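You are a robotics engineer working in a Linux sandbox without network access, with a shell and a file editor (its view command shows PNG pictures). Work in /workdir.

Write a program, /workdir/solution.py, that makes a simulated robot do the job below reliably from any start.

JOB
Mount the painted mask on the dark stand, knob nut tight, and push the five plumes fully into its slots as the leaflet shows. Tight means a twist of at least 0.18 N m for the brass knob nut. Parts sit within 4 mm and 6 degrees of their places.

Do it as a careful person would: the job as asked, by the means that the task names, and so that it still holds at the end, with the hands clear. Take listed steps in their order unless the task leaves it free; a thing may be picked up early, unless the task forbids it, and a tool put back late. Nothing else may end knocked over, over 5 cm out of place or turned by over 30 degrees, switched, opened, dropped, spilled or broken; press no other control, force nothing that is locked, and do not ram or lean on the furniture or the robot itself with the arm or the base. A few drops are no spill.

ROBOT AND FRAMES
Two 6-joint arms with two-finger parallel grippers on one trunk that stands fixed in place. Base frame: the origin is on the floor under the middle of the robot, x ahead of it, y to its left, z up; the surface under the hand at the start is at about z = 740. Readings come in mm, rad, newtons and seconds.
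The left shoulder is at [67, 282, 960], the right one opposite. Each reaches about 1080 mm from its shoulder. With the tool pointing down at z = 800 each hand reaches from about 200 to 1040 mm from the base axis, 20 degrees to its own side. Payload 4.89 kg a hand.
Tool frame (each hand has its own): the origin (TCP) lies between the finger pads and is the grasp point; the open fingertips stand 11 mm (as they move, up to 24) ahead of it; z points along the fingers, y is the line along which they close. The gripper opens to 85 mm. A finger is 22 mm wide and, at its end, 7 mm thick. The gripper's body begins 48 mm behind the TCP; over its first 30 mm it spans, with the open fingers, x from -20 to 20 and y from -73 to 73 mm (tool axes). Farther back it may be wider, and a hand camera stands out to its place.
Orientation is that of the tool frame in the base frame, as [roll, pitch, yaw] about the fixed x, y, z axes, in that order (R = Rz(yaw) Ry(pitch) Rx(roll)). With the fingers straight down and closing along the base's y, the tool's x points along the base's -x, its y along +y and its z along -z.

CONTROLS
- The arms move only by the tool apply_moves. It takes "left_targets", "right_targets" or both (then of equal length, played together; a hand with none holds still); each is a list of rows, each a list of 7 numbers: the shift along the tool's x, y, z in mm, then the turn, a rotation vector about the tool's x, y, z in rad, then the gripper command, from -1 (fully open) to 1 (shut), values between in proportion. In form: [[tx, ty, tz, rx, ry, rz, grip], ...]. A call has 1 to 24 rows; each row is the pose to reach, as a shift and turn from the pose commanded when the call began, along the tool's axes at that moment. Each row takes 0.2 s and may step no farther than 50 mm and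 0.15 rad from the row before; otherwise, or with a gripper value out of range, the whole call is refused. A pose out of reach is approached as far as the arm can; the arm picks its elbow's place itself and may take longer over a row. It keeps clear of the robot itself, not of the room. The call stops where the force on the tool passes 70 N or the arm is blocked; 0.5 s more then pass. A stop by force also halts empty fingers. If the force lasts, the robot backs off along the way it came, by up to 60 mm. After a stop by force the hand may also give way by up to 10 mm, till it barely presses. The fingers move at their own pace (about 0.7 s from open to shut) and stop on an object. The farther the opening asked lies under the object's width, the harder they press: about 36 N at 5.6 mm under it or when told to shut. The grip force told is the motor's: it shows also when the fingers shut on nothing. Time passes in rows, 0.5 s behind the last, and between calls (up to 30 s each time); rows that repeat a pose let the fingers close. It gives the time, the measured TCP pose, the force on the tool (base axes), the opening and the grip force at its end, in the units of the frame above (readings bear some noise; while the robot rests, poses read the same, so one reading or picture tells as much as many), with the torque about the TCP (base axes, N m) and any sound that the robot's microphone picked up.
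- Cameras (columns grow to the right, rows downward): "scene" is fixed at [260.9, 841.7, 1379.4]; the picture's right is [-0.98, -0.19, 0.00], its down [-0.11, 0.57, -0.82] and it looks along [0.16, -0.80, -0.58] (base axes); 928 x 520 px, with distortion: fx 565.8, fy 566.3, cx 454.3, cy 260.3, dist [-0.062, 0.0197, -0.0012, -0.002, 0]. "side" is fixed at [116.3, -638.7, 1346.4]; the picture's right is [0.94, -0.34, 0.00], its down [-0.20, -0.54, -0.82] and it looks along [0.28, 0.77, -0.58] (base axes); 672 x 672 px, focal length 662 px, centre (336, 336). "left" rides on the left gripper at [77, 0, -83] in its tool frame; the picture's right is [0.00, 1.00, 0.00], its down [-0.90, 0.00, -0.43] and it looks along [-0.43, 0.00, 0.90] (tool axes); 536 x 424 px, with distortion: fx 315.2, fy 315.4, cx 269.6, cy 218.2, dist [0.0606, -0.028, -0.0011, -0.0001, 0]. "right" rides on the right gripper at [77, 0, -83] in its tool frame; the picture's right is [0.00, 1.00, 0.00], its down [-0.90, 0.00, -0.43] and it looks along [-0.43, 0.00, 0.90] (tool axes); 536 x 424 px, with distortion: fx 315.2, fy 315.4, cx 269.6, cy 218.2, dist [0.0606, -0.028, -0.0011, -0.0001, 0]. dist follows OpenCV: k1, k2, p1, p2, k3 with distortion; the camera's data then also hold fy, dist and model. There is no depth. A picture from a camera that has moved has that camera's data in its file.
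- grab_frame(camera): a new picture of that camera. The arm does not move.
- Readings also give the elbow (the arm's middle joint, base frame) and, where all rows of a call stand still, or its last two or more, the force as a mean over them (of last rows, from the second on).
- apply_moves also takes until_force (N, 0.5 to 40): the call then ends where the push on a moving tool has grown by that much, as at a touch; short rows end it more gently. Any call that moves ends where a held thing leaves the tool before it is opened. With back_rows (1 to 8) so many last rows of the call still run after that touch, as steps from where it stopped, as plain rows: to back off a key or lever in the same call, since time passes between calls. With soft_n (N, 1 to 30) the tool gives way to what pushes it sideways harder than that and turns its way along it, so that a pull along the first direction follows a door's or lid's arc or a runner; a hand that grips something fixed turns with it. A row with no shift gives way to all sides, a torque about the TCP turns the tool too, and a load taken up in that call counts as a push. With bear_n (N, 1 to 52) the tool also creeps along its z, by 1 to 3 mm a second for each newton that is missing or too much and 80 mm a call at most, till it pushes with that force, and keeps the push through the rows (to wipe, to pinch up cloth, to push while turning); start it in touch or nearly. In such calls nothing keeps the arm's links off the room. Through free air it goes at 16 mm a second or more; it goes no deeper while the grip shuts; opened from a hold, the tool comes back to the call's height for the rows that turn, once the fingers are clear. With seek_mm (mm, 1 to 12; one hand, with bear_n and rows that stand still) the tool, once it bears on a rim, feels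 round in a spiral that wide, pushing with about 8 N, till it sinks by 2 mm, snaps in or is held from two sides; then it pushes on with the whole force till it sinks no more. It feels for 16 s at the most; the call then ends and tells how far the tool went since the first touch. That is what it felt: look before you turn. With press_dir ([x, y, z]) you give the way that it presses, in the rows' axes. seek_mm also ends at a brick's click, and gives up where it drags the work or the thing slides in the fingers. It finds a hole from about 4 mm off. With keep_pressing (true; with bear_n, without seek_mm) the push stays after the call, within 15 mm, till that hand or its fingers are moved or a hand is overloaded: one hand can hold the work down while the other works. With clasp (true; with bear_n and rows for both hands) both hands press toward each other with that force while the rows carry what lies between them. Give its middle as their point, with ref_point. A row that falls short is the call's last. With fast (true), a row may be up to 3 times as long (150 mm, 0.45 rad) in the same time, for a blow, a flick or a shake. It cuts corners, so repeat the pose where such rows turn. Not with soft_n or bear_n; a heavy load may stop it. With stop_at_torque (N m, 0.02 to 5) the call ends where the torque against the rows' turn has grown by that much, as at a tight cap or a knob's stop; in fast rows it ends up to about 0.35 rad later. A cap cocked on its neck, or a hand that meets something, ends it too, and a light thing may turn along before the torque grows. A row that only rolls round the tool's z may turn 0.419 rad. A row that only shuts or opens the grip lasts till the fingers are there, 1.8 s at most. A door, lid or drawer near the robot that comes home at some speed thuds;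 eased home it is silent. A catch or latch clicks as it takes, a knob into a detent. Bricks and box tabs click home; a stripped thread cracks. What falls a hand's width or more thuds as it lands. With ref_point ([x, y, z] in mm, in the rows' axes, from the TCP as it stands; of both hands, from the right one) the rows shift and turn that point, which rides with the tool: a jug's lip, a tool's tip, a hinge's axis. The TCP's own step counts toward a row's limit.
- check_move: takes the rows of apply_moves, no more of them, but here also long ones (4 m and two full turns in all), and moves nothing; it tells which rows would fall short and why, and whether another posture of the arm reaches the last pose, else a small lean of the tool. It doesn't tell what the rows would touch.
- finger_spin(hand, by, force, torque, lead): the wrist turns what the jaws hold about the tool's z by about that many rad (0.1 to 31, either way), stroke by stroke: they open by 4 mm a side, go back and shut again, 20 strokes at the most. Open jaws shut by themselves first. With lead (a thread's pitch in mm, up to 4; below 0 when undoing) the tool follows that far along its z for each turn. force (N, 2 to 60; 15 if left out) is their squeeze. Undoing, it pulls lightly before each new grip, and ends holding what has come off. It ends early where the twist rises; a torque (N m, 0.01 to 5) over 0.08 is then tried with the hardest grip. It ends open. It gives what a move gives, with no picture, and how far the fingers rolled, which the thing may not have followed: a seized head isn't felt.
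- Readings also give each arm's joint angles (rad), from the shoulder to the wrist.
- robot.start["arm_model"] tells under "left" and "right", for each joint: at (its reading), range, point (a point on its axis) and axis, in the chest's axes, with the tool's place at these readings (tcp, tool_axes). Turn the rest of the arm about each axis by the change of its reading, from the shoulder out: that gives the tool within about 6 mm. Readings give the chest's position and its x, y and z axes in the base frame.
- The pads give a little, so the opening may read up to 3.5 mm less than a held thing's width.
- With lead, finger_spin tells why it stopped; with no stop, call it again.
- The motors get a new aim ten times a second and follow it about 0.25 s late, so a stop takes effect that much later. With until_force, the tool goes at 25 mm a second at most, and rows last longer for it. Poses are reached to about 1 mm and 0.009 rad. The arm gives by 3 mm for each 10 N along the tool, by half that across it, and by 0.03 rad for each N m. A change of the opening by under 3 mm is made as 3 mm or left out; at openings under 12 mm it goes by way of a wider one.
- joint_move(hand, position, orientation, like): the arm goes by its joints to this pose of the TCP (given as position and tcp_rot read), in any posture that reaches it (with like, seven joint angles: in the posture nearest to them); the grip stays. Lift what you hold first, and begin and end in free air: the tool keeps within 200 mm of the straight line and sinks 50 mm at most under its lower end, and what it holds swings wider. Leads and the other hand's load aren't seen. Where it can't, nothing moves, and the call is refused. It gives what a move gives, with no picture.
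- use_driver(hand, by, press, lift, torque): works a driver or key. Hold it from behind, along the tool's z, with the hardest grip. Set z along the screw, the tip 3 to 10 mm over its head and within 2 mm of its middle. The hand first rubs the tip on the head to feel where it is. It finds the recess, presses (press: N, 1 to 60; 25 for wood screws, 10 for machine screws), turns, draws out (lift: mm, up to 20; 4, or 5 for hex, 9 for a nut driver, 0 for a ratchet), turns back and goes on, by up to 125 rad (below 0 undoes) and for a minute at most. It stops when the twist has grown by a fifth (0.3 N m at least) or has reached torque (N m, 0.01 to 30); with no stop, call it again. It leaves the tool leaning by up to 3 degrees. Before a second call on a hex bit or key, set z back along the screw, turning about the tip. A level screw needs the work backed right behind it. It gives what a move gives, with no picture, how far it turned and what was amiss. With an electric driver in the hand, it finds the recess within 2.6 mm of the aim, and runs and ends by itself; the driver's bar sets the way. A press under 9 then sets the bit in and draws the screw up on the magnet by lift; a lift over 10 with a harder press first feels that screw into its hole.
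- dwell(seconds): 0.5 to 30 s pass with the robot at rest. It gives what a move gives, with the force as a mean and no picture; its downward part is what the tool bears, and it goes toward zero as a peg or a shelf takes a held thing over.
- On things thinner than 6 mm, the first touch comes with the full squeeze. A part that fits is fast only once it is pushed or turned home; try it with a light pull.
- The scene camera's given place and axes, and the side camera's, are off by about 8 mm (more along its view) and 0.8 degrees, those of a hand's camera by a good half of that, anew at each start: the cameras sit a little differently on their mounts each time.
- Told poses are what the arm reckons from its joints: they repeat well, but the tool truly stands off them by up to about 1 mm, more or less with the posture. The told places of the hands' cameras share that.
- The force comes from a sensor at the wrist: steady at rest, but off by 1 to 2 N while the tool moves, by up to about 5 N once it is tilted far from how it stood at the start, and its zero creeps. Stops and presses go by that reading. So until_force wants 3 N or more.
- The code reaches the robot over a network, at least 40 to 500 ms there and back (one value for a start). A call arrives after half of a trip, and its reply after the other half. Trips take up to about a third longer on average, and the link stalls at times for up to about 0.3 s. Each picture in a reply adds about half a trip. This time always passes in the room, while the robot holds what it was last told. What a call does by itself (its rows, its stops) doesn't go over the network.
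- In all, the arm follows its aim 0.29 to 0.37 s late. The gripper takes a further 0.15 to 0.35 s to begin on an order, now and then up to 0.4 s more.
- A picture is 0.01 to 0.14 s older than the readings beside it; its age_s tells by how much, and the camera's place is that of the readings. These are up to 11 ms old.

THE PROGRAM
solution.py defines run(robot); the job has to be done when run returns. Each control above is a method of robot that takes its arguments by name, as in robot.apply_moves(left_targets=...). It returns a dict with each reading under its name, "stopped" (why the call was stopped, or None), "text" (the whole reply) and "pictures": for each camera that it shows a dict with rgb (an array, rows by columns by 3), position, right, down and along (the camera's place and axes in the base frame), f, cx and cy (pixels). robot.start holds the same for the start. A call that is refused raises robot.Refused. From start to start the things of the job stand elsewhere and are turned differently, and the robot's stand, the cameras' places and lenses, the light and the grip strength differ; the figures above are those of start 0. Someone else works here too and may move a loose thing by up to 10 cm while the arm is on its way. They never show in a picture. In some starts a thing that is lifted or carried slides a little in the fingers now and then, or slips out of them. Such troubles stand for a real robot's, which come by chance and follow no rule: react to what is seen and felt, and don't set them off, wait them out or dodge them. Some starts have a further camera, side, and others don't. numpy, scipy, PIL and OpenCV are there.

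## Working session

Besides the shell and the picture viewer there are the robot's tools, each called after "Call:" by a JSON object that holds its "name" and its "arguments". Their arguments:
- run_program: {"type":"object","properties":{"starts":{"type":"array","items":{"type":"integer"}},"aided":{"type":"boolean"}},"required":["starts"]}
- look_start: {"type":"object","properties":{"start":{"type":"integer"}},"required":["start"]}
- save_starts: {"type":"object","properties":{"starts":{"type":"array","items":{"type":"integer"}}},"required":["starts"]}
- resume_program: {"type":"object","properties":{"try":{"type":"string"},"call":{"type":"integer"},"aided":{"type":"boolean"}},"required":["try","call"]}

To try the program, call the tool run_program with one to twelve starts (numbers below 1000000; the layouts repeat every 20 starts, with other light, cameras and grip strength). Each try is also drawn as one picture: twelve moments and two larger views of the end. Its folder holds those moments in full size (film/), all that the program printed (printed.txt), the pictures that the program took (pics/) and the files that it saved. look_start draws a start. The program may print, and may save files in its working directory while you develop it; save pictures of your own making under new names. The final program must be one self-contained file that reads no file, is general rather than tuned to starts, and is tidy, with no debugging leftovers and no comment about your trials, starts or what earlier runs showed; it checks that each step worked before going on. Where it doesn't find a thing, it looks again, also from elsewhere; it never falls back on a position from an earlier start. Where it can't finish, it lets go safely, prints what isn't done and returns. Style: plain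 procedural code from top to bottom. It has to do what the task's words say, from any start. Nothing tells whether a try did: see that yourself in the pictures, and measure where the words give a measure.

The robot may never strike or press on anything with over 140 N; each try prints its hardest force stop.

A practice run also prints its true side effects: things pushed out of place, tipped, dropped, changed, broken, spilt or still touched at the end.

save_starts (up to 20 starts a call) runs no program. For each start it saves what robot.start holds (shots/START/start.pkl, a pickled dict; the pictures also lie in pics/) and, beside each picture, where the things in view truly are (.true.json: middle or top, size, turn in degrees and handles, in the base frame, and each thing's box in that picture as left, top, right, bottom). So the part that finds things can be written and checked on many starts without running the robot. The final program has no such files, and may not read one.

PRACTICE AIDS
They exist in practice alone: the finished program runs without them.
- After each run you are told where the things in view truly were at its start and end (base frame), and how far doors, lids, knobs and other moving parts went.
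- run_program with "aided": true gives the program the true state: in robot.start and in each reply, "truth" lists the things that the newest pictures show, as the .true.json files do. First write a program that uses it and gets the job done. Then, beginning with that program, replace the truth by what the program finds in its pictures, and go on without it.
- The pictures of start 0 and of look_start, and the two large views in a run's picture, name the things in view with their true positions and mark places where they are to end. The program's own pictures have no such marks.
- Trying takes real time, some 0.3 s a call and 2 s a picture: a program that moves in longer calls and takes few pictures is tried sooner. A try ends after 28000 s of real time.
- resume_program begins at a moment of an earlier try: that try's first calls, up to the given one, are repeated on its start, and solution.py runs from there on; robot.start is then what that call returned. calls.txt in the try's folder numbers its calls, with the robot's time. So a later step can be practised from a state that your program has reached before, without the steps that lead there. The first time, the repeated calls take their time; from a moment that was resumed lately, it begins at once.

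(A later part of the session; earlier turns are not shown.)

```bash
cd /workdir && cat parts/c_motion.py
```

```text
# ---------------------------------------------------------------- the arms

UPPER_ARM, FOREARM, ARM_OFFSET, WRIST_LINK, TOOL_LINK = 425.0, 392.0, 134.0, 100.0, 242.0
REAL_JOINTS = [0, 1, 3, 4, 5, 6]
SIDE = {"left": 1, "right": -1}
TOOL_DOWN = turn(Y, 180)


def reading(hand, what):
    return np.array(state["reply"][f"{hand}_{what}"], float)


def tool_pose(hand):
    axes = Rotation.from_euler("xyz", reading(hand, "tcp_rot")).as_matrix()
    return frame(reading(hand, "position"), axes)


def joints_now(hand):
    return reading(hand, "joint angles")[REAL_JOINTS]


def opening_now(hand):
    return float(np.clip(reading(hand, "width"), 0, 86))


def arm_layout(hand, joints):
    """For rows of joint angles: the tool's poses, and the links as (from, to, radius)."""
    side, base = SIDE[hand], state["base"][hand]
    pan, lift, bend, pitch, swing, roll = joints.T[:, :, None]
    out = np.cos(pan) * X - side * np.sin(pan) * Y
    inward = -side * np.cross(Z, out)
    elbow = base + UPPER_ARM * (np.sin(lift) * out + np.cos(lift) * Z)
    wrist = elbow + FOREARM * (np.sin(lift + bend) * out + np.cos(lift + bend) * Z)
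    dip = lift + bend - pitch
    link = np.cos(dip) * out - np.sin(dip) * Z
    along = np.cos(swing) * inward - np.sin(swing) * (np.sin(dip) * out + np.cos(dip) * Z)
    across = side * np.sin(roll) * np.cross(along, link) - np.cos(roll) * link
    corner = wrist + ARM_OFFSET * inward
    head = corner + WRIST_LINK * link
    links = [(base + 0 * out, base + 138 * inward, 68), (base + 138 * inward, elbow + 138 * inward, 58),
             (elbow + 138 * inward, elbow, 64), (elbow, wrist, 48), (wrist - 15 * inward, corner, 46),
             (corner - 20 * link, head, 46), (head - 20 * along, head + 60 * along, 46)]
    return pointing(head + TOOL_LINK * along, along, across), links


def link_balls(links):
    """Middles (pose, ball, 3) and radii of spheres along the links."""
    middles, radii = [], []
    for a, b, radius in links:
        for share in np.linspace(0, 1, int(length(b - a).max() / 45) + 2):
            middles.append(a + share * (b - a))
            radii.append(radius)
    return np.stack(middles, 1), np.array(radii, float)


def solve_joints(hand, poses):
    """Joint angles for tool poses, elbow up, and how far (rad) they stay from any limit."""
    side, along, across = SIDE[hand], poses[:, :3, 2], poses[:, :3, 0]
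    head = spot(poses) - TOOL_LINK * along - state["base"][hand]
    radius = np.maximum(length(head[:, :2]), ARM_OFFSET)
    bearing = np.arctan2(head[:, 1], head[:, 0]) + side * np.arcsin(ARM_OFFSET / radius)
    out = rows_of(np.cos(bearing), np.sin(bearing), 0)
    swing = np.arccos(np.clip(-side * (along * np.cross(Z, out)).sum(1), -1, 1))
    dip = np.arctan2(-(along * out).sum(1), -along[:, 2])
    link = np.cos(dip)[:, None] * out - np.sin(dip)[:, None] * Z
    ahead, up = ((head - WRIST_LINK * link) * out).sum(1), (head - WRIST_LINK * link)[:, 2]
    cosine = (ahead ** 2 + up ** 2 - UPPER_ARM ** 2 - FOREARM ** 2) / (2 * UPPER_ARM * FOREARM)
    bend = np.arccos(np.clip(cosine, -1, 1))
    lift = np.arctan2(ahead, up) - np.arctan2(FOREARM * np.sin(bend), UPPER_ARM + FOREARM * np.cos(bend))
    roll = np.arctan2(side * (across * np.cross(along, link)).sum(1), -(across * link).sum(1))
    joints = rows_of(-side * bearing, lift, bend, lift + bend - dip, swing, roll)
    low, high = state["range"][hand].T
    spare = np.minimum(joints - low, high - joints).min(1)
    return joints, np.min([spare, swing - 0.3, 2.75 - swing, bend - 0.35, (radius - 190) / 200], 0)


def hand_boxes(hand):
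    opening = opening_now(hand)
    return placed(tool_pose(hand), finger_boxes(opening) + body_boxes(opening))


def thing_boxes(names):
    return [one for name in names for one in placed(things[name], SOLID[kind_of(name)])]


def clearance(hand, joints, opening=None, load=None, ignore=()):
    """Room (mm) left round fingers and load; the bulkier parts must leave more than that."""
    opening = opening_now(hand) if opening is None else opening
    load = load or state["held"][hand]
    other = OTHER[hand]
    poses, links = arm_layout(hand, joints)
    middles, radii = link_balls(links[2:])
    names = [name for name in things if name not in ignore and not (load and name == load[0])]
    boxes = TRUNK + thing_boxes(names) + ([] if "table" in ignore else [TABLE])
    room = np.full(len(joints), 40.0)
    body = balls_in(body_boxes(opening), corners=False)
    bulk = np.array([[0, 0, 0, 45], [0, 0, -70, 70], [0, 0, -130, 50], [82, 0, -96, 28]], float)
    bulk_middles = apply(poses, bulk[:, :3])
    if other not in ignore:
        boxes += hand_boxes(other)
        theirs, their_radii = link_balls(arm_layout(other, joints_now(other)[None])[1])
        ours = np.concatenate([middles, bulk_middles], 1)
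        apart = (cdist(ours.reshape(-1, 3), theirs[0]) - their_radii).min(1).reshape(len(joints), -1)
        room = np.minimum(room, (apart - np.r_[radii, bulk[:, 3]]).min(1) - 20)
    upper, upper_radii = link_balls(links[:4])
    folded = length(bulk_middles[:, :, None] - upper[:, None]) - upper_radii - bulk[:, 3:]
    room = np.minimum(room, folded.min((1, 2)))
    for pose, half in boxes:
        if cdist(middles.reshape(-1, 3), spot(pose)[None]).min() < length(half) + 120:
            room = np.minimum(room, (box_distance(apply(inverse(pose), middles), half) - radii).min(1) - 12)
    room = np.minimum(room, gap(poses, body, boxes, 46.0) - 6)
    room = np.minimum(room, gap(poses, balls_in(finger_boxes(opening)), boxes))
    if load:
        room = np.minimum(room, gap(poses @ load[1], BALLS[kind_of(load[0])], boxes))
    return room


def note(reply):
    """Takes in new readings; what the hands hold rides along with them."""
    state["reply"] = reply
    for hand in HANDS:
        if state["held"][hand]:
            name, in_hand = state["held"][hand]
            things[name] = tool_pose(hand) @ in_hand


def play(hand, poses, **options):
    """Moves through the poses, one a row. Tells whether the move was stopped on its way."""
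    grip = float(np.clip(1 - state["opening"][hand] / 42.5, -1, 1))
    while len(poses):
        rows = as_six(inverse(state["aim"][hand]) @ poses[:24])
        rows = rows[np.cumsum(length(rows[:, 3:]) > 1.5) == 0]
        targets = [row + [grip] for row in rows.tolist()]
        note(state["robot"].apply_moves(**{f"{hand}_targets": targets}, **options))
        stopped = state["reply"]["stopped"]
        state["aim"][hand] = tool_pose(hand) if stopped or "bear_n" in options else poses[len(rows) - 1]
        if state["held"][hand] and "left the tool" in (stopped or ""):
            raise Trouble(f"the {lose(hand)} slipped out of the fingers")
        if stopped:
            return True
        poses = poses[len(rows):]
    return False


def lose(hand):
    """Forgets where the thing is that the hand held, and gives its name."""
    name = state["held"][hand][0]
    state["held"][hand] = None
    state["last seen"][name] = spot(things.pop(name))
    return name


def set_opening(hand, opening):
    if opening != state["opening"][hand]:
        state["opening"][hand] = opening
        play(hand, state["aim"][hand][None])


def straight(start, goal, step, step_degrees):
    """Poses from one to another, the first left out."""
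    count = max(length(spot(goal) - spot(start)) / step, angle_between(start, goal) / step_degrees)
    shares = np.linspace(0, 1, int(count) + 2)[1:, None]
    return start @ nudge(shares * as_six(inverse(start) @ goal))


def slide(hand, goal, force=8.0, step=20.0):
    """Goes slowly and straight. Tells whether it met that much force on the way."""
    return play(hand, straight(state["aim"][hand], goal, step, 5), until_force=force)


def swing_path(hand, start, goal):
    """Close poses along a straight line, turned as the joints would turn them; None if too far."""
    ends = solve_joints(hand, np.array([start, goal]))[0]
    count = max(length(spot(goal) - spot(start)) / 12, np.abs(ends[1] - ends[0]).sum() / 0.06)
    shares = np.linspace(0, 1, int(count) + 2)[:, None]
    poses = arm_layout(hand, ends[0] + shares * (ends[1] - ends[0]))[0]
    poses[:, :3, 3] = spot(start) + shares * (spot(goal) - spot(start))
    joints, spare = solve_joints(hand, poses)
    if spare.min() < min(0.02, spare[0] - 0.01) or np.abs(np.diff(joints, axis=0)).max() > 0.2:
        return None
    return poses


def plan_route(hand, goal, margin):
    """Legs of a free way to the goal, or None."""
    start = state["aim"][hand]
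    at_ends = clearance(hand, solve_joints(hand, np.array([start, goal]))[0])
    random = state["random"]
    for attempt in range(150):
        high = BOARD_Z + 190 + 30 * (attempt % 8)
        stops = [shift(0, 0, max(high - pose[2, 3], 0)) @ pose for pose in (start, goal)]
        if attempt == 0 and length(spot(goal)[:2] - spot(start)[:2]) < 40:
            stops = []
        elif attempt >= 9:
            stops = [frame(random.normal(0, 20 + attempt, 3) * [1, 1, 0.4]) @ pose
                     @ shift(0, 0, -random.uniform(0, 60)) for pose in stops]
            if attempt % 3 == 0:
                stops.insert(1, frame(spot(stops[0] + stops[1]) / 2) @ TOOL_DOWN)
        stops = [start] + [pose for pose in stops if length(spot(pose - [start, goal])).min() > 15] + [goal]
        legs = [swing_path(hand, a, b) for a, b in zip(stops, stops[1:])]
        if any(leg is None for leg in legs):
            continue
        poses = np.concatenate(legs)
        steps = np.arange(len(poses))
        needed = np.minimum(margin, np.minimum(at_ends[0] + steps, at_ends[1] + steps[::-1]) - 2)
        joints = solve_joints(hand, poses)[0]
        if all((clearance(hand, joints[part]) >= needed[part]).all() for part in (np.s_[::7], np.s_[:])):
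            return legs
    return None


def thin_out(poses, step):
    """Keeps as few of the close poses as the length of a row allows, with a soft start and end."""
    kept = [0]
    for k in range(2, len(poses)):
        share = 0.55 if len(kept) == 1 or k > len(poses) - 3 else 1
        last = poses[kept[-1]]
        if length(spot(poses[k] - last)) > share * step or angle_between(last, poses[k]) > share * 7.5:
            kept.append(k - 1)
    return poses[kept[1:] + [-1]]


def travel(hand, goal, margin=14.0):
    """Goes to a pose through free air, sending the other arm aside if it is in the way."""
    legs = plan_route(hand, goal, margin)
    if legs is None and not state["held"][OTHER[hand]] and not is_parked(OTHER[hand]):
        follow(OTHER[hand], plan_route(OTHER[hand], parking(OTHER[hand]), margin) or [])
        legs = plan_route(hand, goal, margin)
    if legs is None:
        raise Trouble(f"the {hand} arm finds no free way")
    follow(hand, legs)


def follow(hand, legs):
    for leg in legs:
        if play(hand, thin_out(leg, 37 if state["held"][hand] else 49)):
            raise Trouble(f"the {hand} arm was stopped on its way")
        drift = as_six(inverse(state["aim"][hand]) @ tool_pose(hand))
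        if length(drift[:3]) > 6 or length(drift[3:]) > 0.06:
            state["aim"][hand] = tool_pose(hand)
            raise Trouble(f"the {hand} arm fell short of its aim")
        state["aim"][hand] = state["aim"][hand] @ nudge(0.2 * drift)


def parking(hand):
    return shift(430, 470 * SIDE[hand], BOARD_Z + 330) @ TOOL_DOWN


def is_parked(hand):
    return length(spot(tool_pose(hand) - parking(hand))) < 10


def park(hand):
    if not is_parked(hand):
        travel(hand, parking(hand))


def joint_effort(hand, joints):
    return np.abs(joints - joints_now(hand)).max(-1)


def easiest(hand, goals, cost, margin, **scene):
    """The index of the cheapest goal in reach with so much room round it, or None."""
    joints, spare = solve_joints(hand, goals)
    order = np.argsort(cost + 0.25 * joint_effort(hand, joints))
    order = order[spare[order] > 0.08]
    for batch in np.array_split(order, len(order) // 24 + 1) if len(order) else []:
        free = clearance(hand, joints[batch], **scene) >= margin
        if free.any():
            return batch[free.argmax()]
    return None


def wake_up(robot):
    things.clear()
    state.clear()
    model, chest = robot.start["arm_model"], np.array(robot.start["chest position"])
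    state.update({
        "robot": robot, "reply": robot.start, "random": np.random.default_rng(0), "last seen": {},
        "base": {hand: chest + model[hand]["point"][0] for hand in HANDS},
        "range": {hand: np.array(model[hand]["range"])[REAL_JOINTS] for hand in HANDS},
        "held": dict.fromkeys(HANDS), "opening": dict.fromkeys(HANDS, 85),
        "camera": {hand: {"mount": CAMERA_MOUNT, "told": [], "gain": np.ones(3)} for hand in HANDS},
    })
    state["aim"] = {hand: tool_pose(hand) for hand in HANDS}
```

```bash
cd /workdir && cat parts/d_meshes.py parts/e_vision.py
```

```text
# ---------------------------------------------------------------- how the things look
# Each look is a mesh of painted four-sided faces. Faces painted "mat" or "ground" are a margin
# of what the thing stands on.

def loft(rings, paints):
    """The faces between rings of points, and their paints."""
    beside = np.roll(rings, -1, 1)
    quads = np.stack([rings[:-1], beside[:-1], beside[1:], rings[1:]], 2)
    return quads.reshape(-1, 4, 3), np.broadcast_to(paints, quads.shape[:2]).ravel()


def pile(sections, paints, pose=np.eye(4)):
    """Faces over rectangles given as (z, half x, half y)."""
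    rings = np.array([[(a, b, z), (-a, b, z), (-a, -b, z), (a, -b, z)] for z, a, b in sections], float)
    return loft(apply(pose, rings), np.array(paints.split())[:, None])


def lathe(sections, paints, sides=24):
    """Faces over circles given as (z, radius)."""
    angles = np.arange(sides) * 2 * np.pi / sides
    rings = np.array([rows_of(r * np.cos(angles), r * np.sin(angles), z) for z, r in sections])
    return loft(rings, np.array(paints.split())[:, None])


def slab(one, paints):
    pose, (a, b, c) = one
    return pile([(-c, a, 0), (-c, a, b), (c, a, b), (c, a, 0)], paints, pose)


def shell_faces():
    ends = np.array([0, 5, 10, 17, 24, 32, 42, 52, 61, 70, 79, 87, SHELL_END - 1.2, SHELL_END])
    ends, rings, paints = np.r_[-ends[:0:-1], ends], [], []
    for y in ends:
        low, high = shell_bottom(y), shell_top(y)
        eye = np.interp(abs(y), [17, 61, SHELL_END], [-25, -16, -12])
        wide = np.interp(abs(y), [17, 24, 32, 42, 52, 61], [0, 5.5, 9.3, 10, 7, 0])
        brow = np.interp(abs(y), [0, 10, 17, 70, SHELL_END], [-18, -7, -4, -2.5, 2])
        crown = min(np.interp(abs(y), [0, 17, 24, 52, 61, 87], [-7, 7, 9, 10, 13, 30]), high - 2.3)
        front = [low, low + 2.5, low + 8, eye - wide, eye + wide, brow, crown, high - 2.3, high]
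        rings.append([shell_point(y, z, -1.15 if abs(y) < SHELL_END else 1.1) for z in front]
                     + [shell_point(y, z, 1.15) for z in (high, low)])
    for y in abs(ends[1:] + ends[:-1]) / 2:
        paints.append(f"gold purple white any white gold {'pink' if y < 10 else 'purple'} gold gold white gold".split())
    paints[0] = paints[-1] = ["gold"] * 11
    return loft(np.array(rings), np.array(paints))


def mask_faces():
    socket = [(-23, 6.7, 0), (-23, 6.7, 4.8), (0, 6.7, 4.8), (-3, 4.6, 2.7), (-20, 4.6, 2.7)]
    hub = [(0, 5.3, 5.3), (0, 13, 13), (HUB_HEIGHT, 13, 13), (HUB_HEIGHT, 5.3, 5.3), (0, 5.3, 5.3)]
    return [shell_faces(), pile(hub, "wood"), slab(box((-62, -13), (-11, 11), (0, 7)), "wood")] + [
        pile(socket, "gold gold gold any", slot_frame(angle)) for angle, _ in SLOTS]


def plume_faces(colour):
    vane = [(z, half, 1) for z, half in zip(*vane_outline(colour))]
    return [pile([(-TANG, 2.2, 0), (-TANG, 2.2, 2), (-17, 3.75, 2), (0, 3.75, 2)], "wood"),
            pile([(0, 7, 0), (0, 7, 6), (13, 7, 6), (FERRULE, 5, 2), (FERRULE, 5, 0)], "gold"),
            pile(vane, "gold" if colour == "yellow" else colour)]


def pad_faces(opening, tool=np.eye(4)):
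    faces = []
    for side in (0, 180):
        pose = tool @ turn(Z, side) @ shift(0, opening / 2, fingertip(opening))
        outline = [(-37.4, 0), (-37.4, 10.9), (-5, 10.9), (-3.1, 10.6), (-1.5, 9.6), (0, 6.5), (0, 0)]
        for middle, half, paint in ((0.75, 0.65, "black"), (4.05, 2.65, "steel")):
            faces.append(pile([(z, a, half) for z, a in outline], paint, pose @ shift(0, middle, 0)))
    return faces


def triangles_of(quads):
    triangles = np.concatenate([quads[:, :3], quads[:, [0, 2, 3]]])
    return triangles[length(np.cross(*(triangles[:, 1:] - triangles[:, :1]).swapaxes(0, 1))) > 0.1]


def hidden(eye, points, triangles, slack=0.6):
    """Which points lie more than so far behind one of the triangles, as seen from the eye."""
    corners, rays = triangles - eye, points - eye
    corners = corners[np.linalg.det(corners) < -1e-3]
    rays = (rays - slack * unit(rays)).astype(np.float32)
    a, b, c = np.linalg.inv(corners).transpose(2, 0, 1).astype(np.float32) @ rays.T
    return ((a >= 0) & (b >= 0) & (c >= 0) & (a + b + c > 1)).any(0)


def edge_samples(quads, normals, paints, spacing):
    """Points along the edges of a mesh, each with the edge's direction and its two faces."""
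    sides, found = {}, []
    for face, quad in enumerate(quads):
        for a, b in zip(quad, np.roll(quad, -1, 0)):
            sides[tuple(np.r_[a, b].round(3))] = face
    random = np.random.default_rng(0)
    for key, face in sides.items():
        a, b, other = np.array(key[:3]), np.array(key[3:]), sides.get(key[3:] + key[:3], -1)
        if other > face and (normals[face] @ normals[other] < 0.999 or paints[face] != paints[other]):
            count = int(length(b - a) / spacing + random.random())
            found += [(a + (b - a) * (k + 0.5) / count, unit(b - a), (face, other)) for k in range(count)]
    return [np.array(column) for column in zip(*found)]


def look_of(faces, dots, spacing):
    """A mesh with so many dots on its skin, and samples along its edges."""
    quads, names = [np.concatenate(column) for column in zip(*faces)]
    normals = np.cross(quads[:, 2] - quads[:, 0], quads[:, 3] - quads[:, 1]) / 2
    quads, names, normals = [a[length(normals) > 0.01] for a in (quads, names, normals)]
    palette, paints = np.unique(names, return_inverse=True)
    areas, normals, triangles = length(normals), unit(normals), triangles_of(quads)
    counter = np.arange(dots) + 0.5
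    on = np.searchsorted(np.cumsum(areas), counter * areas.sum() / dots)
    u, v = (counter * 0.7549 % 1)[:, None], (counter * 0.5698 % 1)[:, None]
    a, b, c, d = quads[on].swapaxes(0, 1)
    skin = (a + u * (b - a)) * (1 - v) + (d + u * (c - d)) * v
    shown = np.array([np.maximum(normals[on] @ way, 0) * ~hidden(2000 * way, skin, triangles) for way in WAYS])
    points, along, sides = edge_samples(quads, normals, paints, spacing)
    return {"quads": quads, "paints": paints, "palette": palette.tolist(), "triangles": triangles,
            "skin": skin, "skin paints": paints[on], "shown": shown * areas.sum() / dots,
            "edges": points, "along": along, "normals": normals[sides], "edge paints": paints[sides]}


WAYS = np.unique(unit(rows_of(*grid(*[[-1, -0.4, 0, 0.4, 1]] * 3))).round(4), axis=0)
WAYS = WAYS[length(WAYS) > 0.5]
LOOK = {
    "board": look_of([pile([(-9, 185, 425), (-9, 160, 400), (0, 160, 400), (0, 90, 330)], "wood any mat")], 500, 8),
    "leaflet": look_of([slab(SOLID["leaflet"][0], "white")], 900, 12),
    "holder": look_of([pile([(0, 49, 130), (0, 34, 115), (26, 34, 115), (26, 34, 0)], "mat wood wood")], 350, 4),
    "rest": look_of([pile([(0, 60, 64), (0, 46, 50), (14, 46, 50), (14, 46, 0)], "mat wood wood", shift(-15.5, 0, 0)),
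                     lathe([(14, 8.5), (72, 8.5), (REST_SEAT, 12), (REST_SEAT, 0)], "wood", 12),
                     slab(box((-5, 5), (-5, 5), (REST_SEAT, 101)), "wood")], 350, 3),
    "stand": look_of([lathe([(0, 75), (0, 61.8), (10, 61.8), (14, 55), (18, 17), (30, 9.5), (98, 7.7), (107.3, 13),
                             (STAND_SEAT, 13), (STAND_SEAT, 0)], "ground" + " dark" * 8, 30),
                      pile([(STAND_SEAT, 5, 5), (127.3, 5, 5), (130.2, 3, 3), (130.2, 3, 0)], "gold"),
                      lathe([(130.2, 2.7), (STUD_TOP, 2.7), (STUD_TOP, 0)], "gold", 16)], 400, 1.5),
    "nut": look_of([lathe([(0, 0), (0, 3), (0, 11.7), (2.4, 13.9), (15.2, 13.9), (17.3, 12), (NUT_HEIGHT, 0)],
                          "black" + " gold" * 5)], 400, 1.5),
    "mask": look_of(mask_faces(), 900, 2.5),
    **{colour: look_of(plume_faces(colour), 320, 1.5) for colour in PLUME_LENGTH},
}


# ---------------------------------------------------------------- pictures

MAT_COLOUR = np.array([111.0, 124.0, 126.0])


def view_of(hand, picture):
    """A hand camera's picture without distortion, and how the arms stood for it."""
    lens = np.array([[picture["f"], 0, picture["cx"]], [0, picture.get("fy", picture["f"]), picture["cy"]], Z])
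    size = picture["rgb"].shape[1::-1]
    maps = cv2.initUndistortRectifyMap(lens, np.array(picture.get("dist", np.zeros(5))), None, lens, size, cv2.CV_32F)
    image = cv2.remap(np.asarray(picture["rgb"]), *maps, cv2.INTER_CUBIC, borderMode=cv2.BORDER_REPLICATE)
    camera = state["camera"][hand]
    links = arm_layout(OTHER[hand], joints_now(OTHER[hand])[None])[1][3:]
    return {"hand": hand, "image": image * camera["gain"].astype(np.float32), "lens": lens, "size": np.array(size),
            "pose": tool_pose(hand) @ camera["mount"], "tools": {one: tool_pose(one) for one in HANDS},
            "opening": opening_now(hand),
            "robot": hand_boxes("left") + hand_boxes("right") + [bar(a[0], b[0], X + Y, r, r) for a, b, r in links]}


def project(view, points):
    """Pixels and depths of points in the base frame."""
    local = apply(inverse(view["pose"]), points) @ view["lens"].T
    return local[..., :2] / np.maximum(local[..., 2:], 5), local[..., 2]


def inside(view, pixels, border=0):
    return ((pixels >= border) & (pixels <= view["size"] - 1 - border)).all(-1)


def sample(image, pixels):
    return cv2.remap(image, pixels.astype(np.float32), None, cv2.INTER_LINEAR, borderMode=cv2.BORDER_REPLICATE)


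def mat_colour(image):
    """The commonest greyish colour in a picture, and the share of the picture that has it."""
    colours = cv2.resize(image, None, fx=0.2, fy=0.2, interpolation=cv2.INTER_AREA).reshape(-1, 3) + 1
    shades = rows_of(*(colours[:, ::2] / colours[:, 1:2]).T, np.log(colours[:, 1]) / 6)
    warmth = colours[:, 0] / colours[:, 2]
    greyish = np.flatnonzero((warmth > 0.7) & (warmth < 1.25) & (colours[:, 1] > 60))[::10]
    if not len(greyish):
        return MAT_COLOUR, 0
    alike = cdist(shades[greyish], shades) < 0.03
    alike = alike[np.argmax(alike.sum(1) / warmth[greyish] ** 3)]
    return colours[alike].mean(0), alike.mean()


def ramp(values, zero, one):
    return np.clip((values - zero) / (one - zero), 0, 1)


def likeness(view, paint):
    """How much each pixel looks like a paint, from 0 to 1."""
    if "paints" not in view:
        smooth = cv2.GaussianBlur(view["image"], (0, 0), 0.7)
        hue, rich, light = cv2.split(cv2.cvtColor(smooth, cv2.COLOR_RGB2HSV))
        hue = (hue + 130) % 360 - 130
        warm = ramp(hue, 18, 26) * ramp(hue, 75, 62)
        golden = ramp(rich + 0.02 * np.minimum(hue - 38, 8), 0.44, 0.58)
        mat = ramp(hue, 80, 130) * ramp(hue, 225, 210) * ramp(rich, 0.02, 0.06)
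        wood = warm * (1 - golden) * ramp(rich, 0.12, 0.22) * ramp(light, 40, 70)
        paints = {
            "mat": mat, "wood": wood, "ground": np.maximum(mat, wood), "gold": warm * golden,
            "pink": ramp(hue, -65, -50) * ramp(hue, 12, -2) * ramp(rich, 0.18, 0.28) * ramp(light, 45, 70),
            "purple": ramp(hue, -122, -110) * ramp(hue, -50, -70) * ramp(rich, 0.12, 0.24),
            "dark": ramp(hue, -125, -95) * ramp(hue, 34, 26) * ramp(light * (1 + 1.5 * rich), 165, 135),
            "white": ramp(rich, 0.32, 0.2) * ramp(light, 35, 60) * (1 - mat * ramp(rich, 0.04, 0.08)),
            "black": ramp(light, 80, 55), "steel": ramp(light, 45, 75) * ramp(rich, 0.3, 0.2),
            "any": np.full_like(mat, 0.5),
        }
        view["paints"] = {name: (255 * share).astype(np.uint8) for name, share in paints.items()}
    return view["paints"][paint] * np.float32(1 / 255)


# ---------------------------------------------------------------- fitting a mesh to edges

def drawn_edges(view, look, pose, covers):
    """The edge samples that should show in a view, and which of their two faces do."""
    eye = spot(inverse(pose) @ view["pose"])
    facing = (look["normals"] * unit(eye - look["edges"])[:, None]).sum(-1) > 0.03
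    sharp = (look["normals"].prod(1).sum(-1) < 0.85) | (np.ptp(look["edge paints"], axis=1) > 0)
    pixels, depth = project(view, apply(pose, look["edges"]))
    chosen = np.flatnonzero(facing.any(1) & (sharp | ~facing.all(1)) & inside(view, pixels, 4) & (depth > 30))
    chosen = chosen[~hidden(eye, look["edges"][chosen], look["triangles"])]
    chosen = chosen[~hidden(spot(view["pose"]), apply(pose, look["edges"][chosen]), covers, 4)]
    return chosen, facing[chosen]


def edge_profiles(view, look, pose, covers, offsets):
    """For each edge sample that shows: the edges found across it, and how it moves with the pose."""
    chosen, facing = drawn_edges(view, look, pose, covers)
    if not len(chosen):
        return np.zeros((0, len(offsets))), np.zeros((0, 6)), np.zeros(0), chosen
    points = look["edges"][chosen]
    pixels, depth = project(view, apply(pose, points))
    along = project(view, apply(pose, points + look["along"][chosen]))[0] - pixels
    across = unit(along)[:, ::-1] * [1, -1]
    moved = project(view, apply(pose @ nudge(np.eye(6) / 1000), points))[0] - pixels
    slopes = 1000 * (moved * across).sum(-1).T
    lines = pixels[:, None] + offsets[:, None] * across[:, None]
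    image = np.log(cv2.GaussianBlur(view["image"], (0, 0), 0.5) + 80)
    step = sum(way * sample(image, lines + (0.6 * way * across + k * unit(along))[:, None])
               for way in (1, -1) for k in (-1.2, 0, 1.2))
    step = (length(step) / 3).astype(np.float32)
    found = step / (step + 0.06) * (step / (cv2.dilate(step, np.ones((1, 5))) + 1e-6)) ** 3
    paints = np.array([sample(likeness(view, paint), lines) for paint in look["palette"]])
    for side, way in enumerate((3, -3)):
        own = paints[look["edge paints"][chosen, side], np.arange(len(chosen))]
        fits = (0.25 + 0.75 * np.roll(own, -way, 1)) * (1 - 0.4 * np.roll(own, way, 1))
        found *= np.where(facing[:, side, None], fits, 1) ** (1 / facing.sum(1, keepdims=True))
    return found, slopes, length(along) * np.sqrt(depth / 150) / 2, chosen


def best_shift(found, slopes, weights, offsets, spread):
    """Searches widely for the change of pose that puts most edge samples on edges."""
    random = state["random"]
    some = random.permutation(len(found))[:500]
    found, slopes, weights = found[some], slopes[some], weights[some] * weights.sum() / weights[some].sum()
    pool = random.normal(0, 1.3 * spread, (1500, 6))
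    pool[0] = 0
    for width in (3, 2.4, 1.8, 1.4, 1, 0.8, 0.6, 0.6):
        wide = cv2.GaussianBlur(found, (31, 1), 2 * width) * 2 * width
        columns = np.clip(2 * (pool @ slopes.T - offsets[0]) + 0.5, 0, len(offsets) - 1).astype(int)
        score = wide[np.arange(len(wide)), columns] @ weights - ((pool / spread) ** 2).sum(1) / 2
        best = pool[np.argsort(-score)[:int(25 * width)]]
        stiffness = 2 * slopes.T @ slopes / len(slopes) / width ** 2 + np.diag(4 / spread ** 2)
        jitter = random.normal(size=(800, 6)) @ np.linalg.inv(np.linalg.cholesky(stiffness))
        pool = np.concatenate([best, random.choice(best, 800) + jitter * random.random((800, 1))])
    return best[0]


def fit_edges(sights, pose, spread, reach=12):
    """Moves a pose, by about its spread, till the mesh lies on the edges in the views.

    Sights are (view, look, covering triangles). Gives the pose and how well the edges fit.
    """
    spread, start = np.array(spread, float), pose
    for span in (reach, reach / 2, 3):
        offsets = np.arange(-span - 2, span + 2.1, 0.5, dtype=np.float32)
        parts = [edge_profiles(view, look, pose, covers, offsets) for view, look, covers in sights]
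        found, slopes, weights, _ = [np.concatenate(column) for column in zip(*parts)]
        if len(found) < 12:
            return start, 0.0
        found[:, :3] = found[:, -3:] = 0
        so_far = as_six(inverse(start) @ pose)
        six = best_shift(found, slopes, weights, offsets, spread * span / reach) if span > 3 else np.zeros(6)
        for _ in range(8):
            misses = offsets - (slopes @ six)[:, None].astype(np.float32)
            near = found * np.exp(-np.minimum(misses ** 2 / 1.5, 40))
            pull = near.sum(1) + 1e-9
            trust = 0.5 * weights * pull ** 2 / (pull ** 2 + 0.2)
            wanted = 1.3 * (near * misses).sum(1) / pull
            six = six + np.linalg.solve(slopes.T * trust @ slopes + np.diag(spread ** -2),
                                        slopes.T @ (trust * wanted) - (so_far + six) / spread ** 2)
        pose = pose @ nudge(six)
    return pose, near.max(1) @ weights / weights.sum()


def fit_mount(views):
    """Where a hand camera truly sits, from how it sees the finger pads."""
    sights = [(dict(view, pose=np.eye(4)), look_of(pad_faces(view["opening"], inverse(CAMERA_MOUNT)), 1, 0.8),
               np.zeros((0, 3, 3))) for view in views]
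    error, fit = fit_edges(sights, np.eye(4), [3, 3, 5, 0.005, 0.005, 0.005], 36)
    return CAMERA_MOUNT @ inverse(error), fit


def sights_of(name, views):
    """The views of a thing, each with the triangles that may cover it."""
    others = [apply(pose, LOOK[kind_of(other)]["triangles"]) for other, pose in things.items()
              if other not in (name, "board") and length(spot(pose - things[name])) < 220]
    return [(view, LOOK[kind_of(name)], np.concatenate(others + [triangles_of(box_quads(view["robot"]))]))
            for view in views]
```

```bash
cd /workdir && cat parts/f_search.py dev/hook.py dev/aid.py dev/build.py dev/exp1.py
```

```text
# ---------------------------------------------------------------- searching by colour

KEY_PAINT = {"board": "mat", "leaflet": "white", "stand": "dark", "holder": "wood", "rest": "wood",
             "mask": "gold", "nut": "gold", "yellow": "gold", "pink": "pink", "purple": "purple"}
UPRIGHT = ("board", "leaflet", "stand", "holder", "rest")


def painted(view, polygons, grow):
    """The pixels that polygons in the base frame cover, and so many more round them."""
    canvas = np.zeros(view["size"][::-1], np.uint8)
    pixels, depth = project(view, polygons)
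    for corners in pixels[(depth.max(1) > 25) & (depth.min(1) > -20)]:
        cv2.fillConvexPoly(canvas, cv2.convexHull(corners.round().astype(np.int32)), 1)
    return cv2.dilate(canvas, None, iterations=grow)


def box_quads(boxes):
    return np.concatenate([slab(one, "any")[0] for one in boxes])


def evidence(view, name):
    """For each paint of a thing: from -1 to 1, how much a pixel speaks for it and for nothing else."""
    explained = np.zeros(view["size"][::-1], np.float32)
    unseen = painted(view, box_quads(view["robot"]), 3)
    for other, pose in things.items():
        look = LOOK[kind_of(other)]
        if other == name:
            continue
        if other == "leaflet":
            unseen |= painted(view, apply(pose, look["quads"]), 5)
        elif other == "board":
            beyond = 1 - painted(view, box_quads(thing_boxes([other])), 0)
            for paint in ("wood", "dark") + ("white",) * (name != "leaflet"):
                explained += beyond * likeness(view, paint)
        else:
            for k, paint in enumerate(look["palette"]):
                if paint not in ("mat", "ground", "any"):
                    explained += painted(view, apply(pose, look["quads"][look["paints"] == k]), 2) * likeness(view, paint)
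    explained = np.minimum(explained, 1)
    maps = np.array([2 * likeness(view, paint) - 1 for paint in LOOK[kind_of(name)]["palette"]])
    return (maps * (1 - explained) - 0.25 * explained) * (1 - unseen)


def colour_score(view, maps, look, poses, stride):
    """For each pose: the evidence summed over the area that the thing would show, and that area."""
    local = (inverse(view["pose"]) @ poses).astype(np.float32)
    middles = apply(local, look["skin"].mean(0)[None])[:, 0]
    shown = look["shown"][:, ::stride][(-np.einsum("nij,ni->nj", local[:, :3, :3], middles) @ WAYS.T).argmax(1)]
    dots = rows_of(*look["skin"][::stride].T, 1).astype(np.float32)
    u, v, depth = ((view["lens"].astype(np.float32) @ local[:, :3]) @ dots.T).swapaxes(0, 1)
    depth = np.maximum(depth, 20)
    u, v = (u / depth + 0.5).astype(np.int32), (v / depth + 0.5).astype(np.int32)
    width, height = view["size"].tolist()
    shown = shown * ((u > 0) & (v > 0) & (u < width) & (v < height)) * stride
    found = maps.take((look["skin paints"][::stride] * height + v) * width + u, mode="clip")
    zoom = np.minimum(view["range"] ** 2 * length(middles) / np.maximum(middles[:, 2], 40) ** 3, 2.5)
    return np.array([(found * shown).sum(1), shown.sum(1)]) * zoom


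def rest_on(look, poses, low, high):
    """Lifts or lowers poses till the thing's lowest point lies between two heights."""
    lowest = (poses[:, 2, :3] @ look["skin"][::3].T).min(1) + poses[:, 2, 3]
    return shift(0, 0, np.clip(lowest, low, high) - lowest) @ poses


def ways_to_lie(kind, count):
    """Random poses over the origin, in the ways that such a thing can stand or lie."""
    random = state["random"]
    spun = turn(Z, random.uniform(-1, 1, count) * (30 if kind in ("board", "leaflet", "rest") else 180))
    if kind in UPRIGHT:
        return shift(0, 0, TABLE_Z if kind == "leaflet" else BOARD_Z) @ spun
    poses = frame([0, 0, 0], Rotation.random(count, random).as_matrix())
    if kind in PLUME_LENGTH:
        odd = random.random((2, count)) < 0.35
        poses = turn(X, 93 + odd[0] * random.normal(-10, 25, count)) @ turn(Z, odd[1] * random.uniform(0, 180, count))
    elif kind == "nut":
        poses[::2] = np.eye(4)
    floor = BOARD_Z + random.choice([-9, 0, 0, 0, 12, 26], count)
    poses = rest_on(LOOK[kind], poses, floor, floor)
    if kind == "mask":
        poses[::8], poses[1::8] = shift(0, 0, BOARD_Z + REST_SEAT), shift(0, 0, BOARD_Z + STAND_SEAT)
    return spun @ poses


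def guesses(view, maps, kind, count):
    """Poses that put the thing's key paint where a view shows that paint."""
    look, random = LOOK[kind], state["random"]
    key = look["palette"].index(KEY_PAINT[kind])
    found = np.argwhere(maps[key] > 0.4)[:, ::-1]
    if len(found) < 25:
        return np.zeros((0, 4, 4))
    pixels = middles = random.choice(found, 400)
    for _ in range(2):
        near = cdist(middles, pixels) < 2 * length(look["skin"].std(0)) * view["lens"][0, 0] / view["range"]
        middles = near @ pixels / np.maximum(near.sum(1, keepdims=True), 1)
    picks = random.integers(400, size=count)
    pixels = middles[picks] + (pixels - middles)[picks] * random.random((count, 1)) ** 3
    rays = rotate(view["pose"], rows_of(*pixels.T, 1) @ np.linalg.inv(view["lens"]).T)
    poses, dots = ways_to_lie(kind, count), look["skin paints"] == key
    anchors = look["shown"][:, dots] @ look["skin"][dots] / (look["shown"][:, dots].sum(1, keepdims=True) + 1e-9)
    anchors = anchors[(-np.einsum("nij,ni->nj", poses[:, :3, :3], rays) @ WAYS.T).argmax(1)]
    reach = apply(poses, anchors[:, None])[:, 0] - spot(view["pose"])
    poses = frame(rays * reach[:, 2:] / rays[:, 2:] - reach) @ poses
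    return poses[rays[:, 2] < -0.3]


def in_work_area(kind, poses):
    if kind == "board":
        return np.ones(len(poses), bool)
    x, y, _ = spot(inverse(things["board"]) @ poses).T
    if kind == "leaflet":
        return (x > 120) & (x < 450) & (abs(y) < 400)
    return (abs(x) < 330) & (abs(y) < 660)


def search(name, views, near=None, spread=None):
    """The pose that best explains the colours in the views, its score and the area that it shows.

    Looks everywhere, or only within about the spread of a pose.
    """
    kind, random = kind_of(name), state["random"]
    look = LOOK[kind]
    middle, sizes = frame(look["skin"].mean(0)), look["skin"].var(0)
    steps = np.r_[1, 1, 1, (sizes.sum() - sizes) ** -0.5] * ([1, 1, 0, 0, 0, 1] if kind in UPRIGHT else 1)
    views = [dict(view, range=view["pose"][2, 3] - BOARD_Z if near is None
                  else length(spot(view["pose"] - near @ middle))) for view in views if likeness(view, "any").size]
    maps = [evidence(view, name) for view in views]
    if near is None:
        count = (24000 if kind == "mask" else 6000) // len(views)
        pool = np.concatenate([guesses(view, one, kind, count) for view, one in zip(views, maps)])
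        pool = pool[in_work_area(kind, pool)]
    else:
        pool = near @ nudge(random.normal(0, spread, (600, 6)) * np.linspace(0, 1.5, 600)[:, None] * (steps > 0))
    if not len(pool):
        return None, 0.0, 0.0
    coarse = np.clip(np.sqrt(sizes.sum()) / 10, 3.5, 20)
    for blur, count, stride in ((1, 32, 3), (0.5, 14, 2), (0.25, 6, 1), (0.12, 2, 1)):
        soft = [np.array([cv2.GaussianBlur(np.maximum(one, (1 - 0.6 * blur) * one), (0, 0),
                                           0.7 * blur * coarse * view["lens"][0, 0] / view["range"])
                          for one in stack]) for view, stack in zip(views, maps)]

        def judge(poses):
            return sum(colour_score(view, stack, look, poses, stride) for view, stack in zip(views, soft))

        if kind in (*PLUME_LENGTH, "nut") and near is None and blur == 0.5:
            pool = np.concatenate([pool, pool @ middle @ turn(Y, 180) @ inverse(middle)])
        scores = np.concatenate([judge(part)[0] for part in np.array_split(pool, len(pool) // 1000 + 1)])
        pool, kept = pool[np.argsort(-scores)], []
        while len(pool) and len(kept) < count:
            kept.append(pool[0])
            apart = length(apply(pool - pool[0], look["skin"][::40])).mean(1)
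            pool = pool[apart > 2.5 * blur * coarse]
        pool = np.array(kept)
        for size in np.geomspace(1.6, 0.5, 6) * blur * coarse:
            moves = middle @ nudge(random.normal(0, size, (24, 6)) * steps * np.linspace(0, 1, 24)[:, None] ** 0.5)
            tries = (pool[:, None] @ moves @ inverse(middle)).reshape(-1, 4, 4)
            if kind not in UPRIGHT:
                tries = rest_on(look, tries, TABLE_Z - 1, BOARD_Z + 90 if near is None else np.inf)
            pool = tries[judge(tries)[0].reshape(-1, 24).argmax(1) + 24 * np.arange(len(pool))]
    scores, areas = judge(pool)
    return pool[scores.argmax()], scores.max(), areas[scores.argmax()]



# ======== practice logging (not part of the final program)
import builtins as _b, pickle as _pk, time as _t, traceback as _tb
_LOG=[]
def log(*a):
    a=[np.round(x,2).tolist() if isinstance(x,(np.ndarray,float)) else x for x in a]
    with open('out.txt','a') as f: _b.print('%6.1f c%d'%(state.get('reply',{}).get('time',0),_Spy.calls),*a,file=f)
def pz(T): return '(%.1f %.1f %.1f h%.1f t%.1f)'%(*spot(T),heading(T),tilt(T)) if T is not None else None
class _Spy:
    calls=0; name=''; truth=None
    def __init__(s,r): s.r=r; s.start=r.start; s.Refused=r.Refused
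    def __getattr__(s,n):
        def f(**k):
            r=getattr(s.r,n)(**k); _Spy.calls+=1
            if n=='grab_frame':
                c=k['camera']; p=dict(r['pictures'][c]); p.update(cam=c,name=_Spy.name,truth=r.get('truth'),call=_Spy.calls,things=dict(things),held=dict(state['held']),camera=_pk.loads(_pk.dumps(state['camera'])),read={a:b for a,b in state['reply'].items() if a not in('pictures','text','arm_model','truth')}); _LOG.append(p); _Spy.truth=r.get('truth')
            elif n!='check_move':
                ex=[l for l in r['text'].split('\n') if not l.startswith(('left_','right_','chest','time','left joints','right joints','stopped','stops so'))]
                h=k.get('hand') or ('left' if 'left_targets' in k else 'right')
                if r['stopped'] or ex: log('   *',n,h,{a:b for a,b in k.items() if 'targets' not in a},r[h+'_position'],r[h+'_wrist_force'],r[h+'_width'],(r['stopped'] or '').replace('the force on the tool changed by as much as was asked','touch').split('; the commanded')[0],ex or '')
            return r
        return f
_run=run
def run(robot):
    t0=_t.time()
    try: _run(_Spy(robot))
    except Exception:
        log(_tb.format_exc()); raise
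    finally:
        log('END real %.0f cpu %.0f pictures %d'%(_t.time()-t0,_t.process_time(),len(_LOG))); _pk.dump(_LOG,open('log.pkl','wb'))
def from_truth(T):
    out={}; cnt={}
    for t in T:
        c=np.array(t['centre']); n=t['name']; R=turn(Z,t['yaw']+90); f=t['foot_top_z'][0]
        if 'board' in n: out['board']=shift(c[0],c[1],749)@R
        elif 'leaflet' in n and 'plume' in n: out['leaflet']=shift(c[0],c[1],740)@R@shift(-96.5,0,0)
        elif 'holder' in n: out['holder']=shift(c[0],c[1],f)@R
        elif 'rest' in n: out['rest']=shift(c[0],c[1],f)@R@shift(16,0,0)
        elif 'dark' in n: out['stand']=shift(c[0],c[1],f)@R
        elif 'nut' in n: out['nut']=frame(c)@R@shift(0,0,-9.5)
        elif 'festival' in n: out['mask']=frame(c)@R@turn(Y,-float(t['tilt']))@shift(31.9,0,11.2)
        elif n.endswith('plume'):
            k=n.split()[0]; cnt[k]=cnt.get(k,0)+1
            out[f'{k} plume {cnt[k]}']=frame(c)@turn(Z,t['yaw'])@turn(X,float(t['tilt']))@shift(0,0,-(PLUME_LENGTH[k]-20)/2)
    return out
import sys,glob
# usage: build.py [extra dev files...]; no extras -> the final program
src=''.join(open(f).read() for f in sorted(glob.glob('/workdir/parts/*.py')))
for f in sys.argv[1:]: src+='\n'+open('/workdir/dev/'+f+'.py').read()
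open('/workdir/solution.py','w').write(src.rstrip('\n')+'\n'); compile(src,'solution.py','exec')
def eye_poses(target,az,el,dist):
    az,el,dist,roll=grid(az,el,dist,[0,45,-45,90,-90,180])
    d=rows_of(np.sin(np.radians(el))*np.cos(np.radians(az)),np.sin(np.radians(el))*np.sin(np.radians(az)),-np.cos(np.radians(el)))
    a=np.radians(az+roll+90)
    return pointing(target-d*dist[:,None],d,rows_of(np.cos(a),np.sin(a),0))@inverse(CAMERA_MOUNT),d,dist,el
def shot(h,name):
    _Spy.name=name; state['robot'].grab_frame(camera=h)
def see(h,name,tg,az,el,dists=(130,150,180,210,250)):
    G,d,dist,e=eye_poses(tg,az,el,dists); i=easiest(h,G,dist/50-e/20,15)
    if i is None: log('no view',name,az,el); return
    try: travel(h,G[i]); shot(h,name)
    except Trouble as e: log('TROUBLE',e)
def run(robot):
    wake_up(robot); things.update(from_truth(robot.start['truth']))
    for h in HANDS:
        for w in (50,18,85): set_opening(h,w); shot(h,'cal')
    park('left')
    for az in (60,110,150): see('right','stand',spot(things['stand'])+[0,0,110],[az-15,az,az+15],[55,70,80])
    see('right','stand',spot(things['stand'])+[0,0,30],[60,90,120],[55,65,75])
    for az in (0,90): see('right','holder',spot(things['holder'])+[0,-80,10],[az-20,az,az+20],[45,55,65,75])
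    park('right')
    for az in (-60,-25,0,25,180,-120): see('left','mask',apply(things['mask'],np.array([[-45.,0,-10]]))[0],[az-8,az,az+8],[45,55,70,80],(170,200,230,260))
    set_opening('left',50); G=frame(spot(things['nut'])+[0,0,27])@TOOL_DOWN
    travel('left',shift(0,0,50)@G); shot('left','nut'); things.update(nut=from_truth(_Spy.truth)['nut']); G=frame(spot(things['nut'])+[0,0,27])@TOOL_DOWN
    travel('left',shift(0,0,50)@G); slide('left',G); set_opening('left',0); state['held']['left']=('nut',inverse(tool_pose('left'))@things['nut'])
    slide('left',shift(0,0,50)@G); shot('left','nut')
    for a in (20,60,95,130):
        travel('left',shift(600,50,1100)@turn(X,-a)@TOOL_DOWN); shot('left','nut')
        if a==20: see('right','nut',spot(things['nut'])+[0,-10,20],[90],[60])
        else: shot('right','nut')
```

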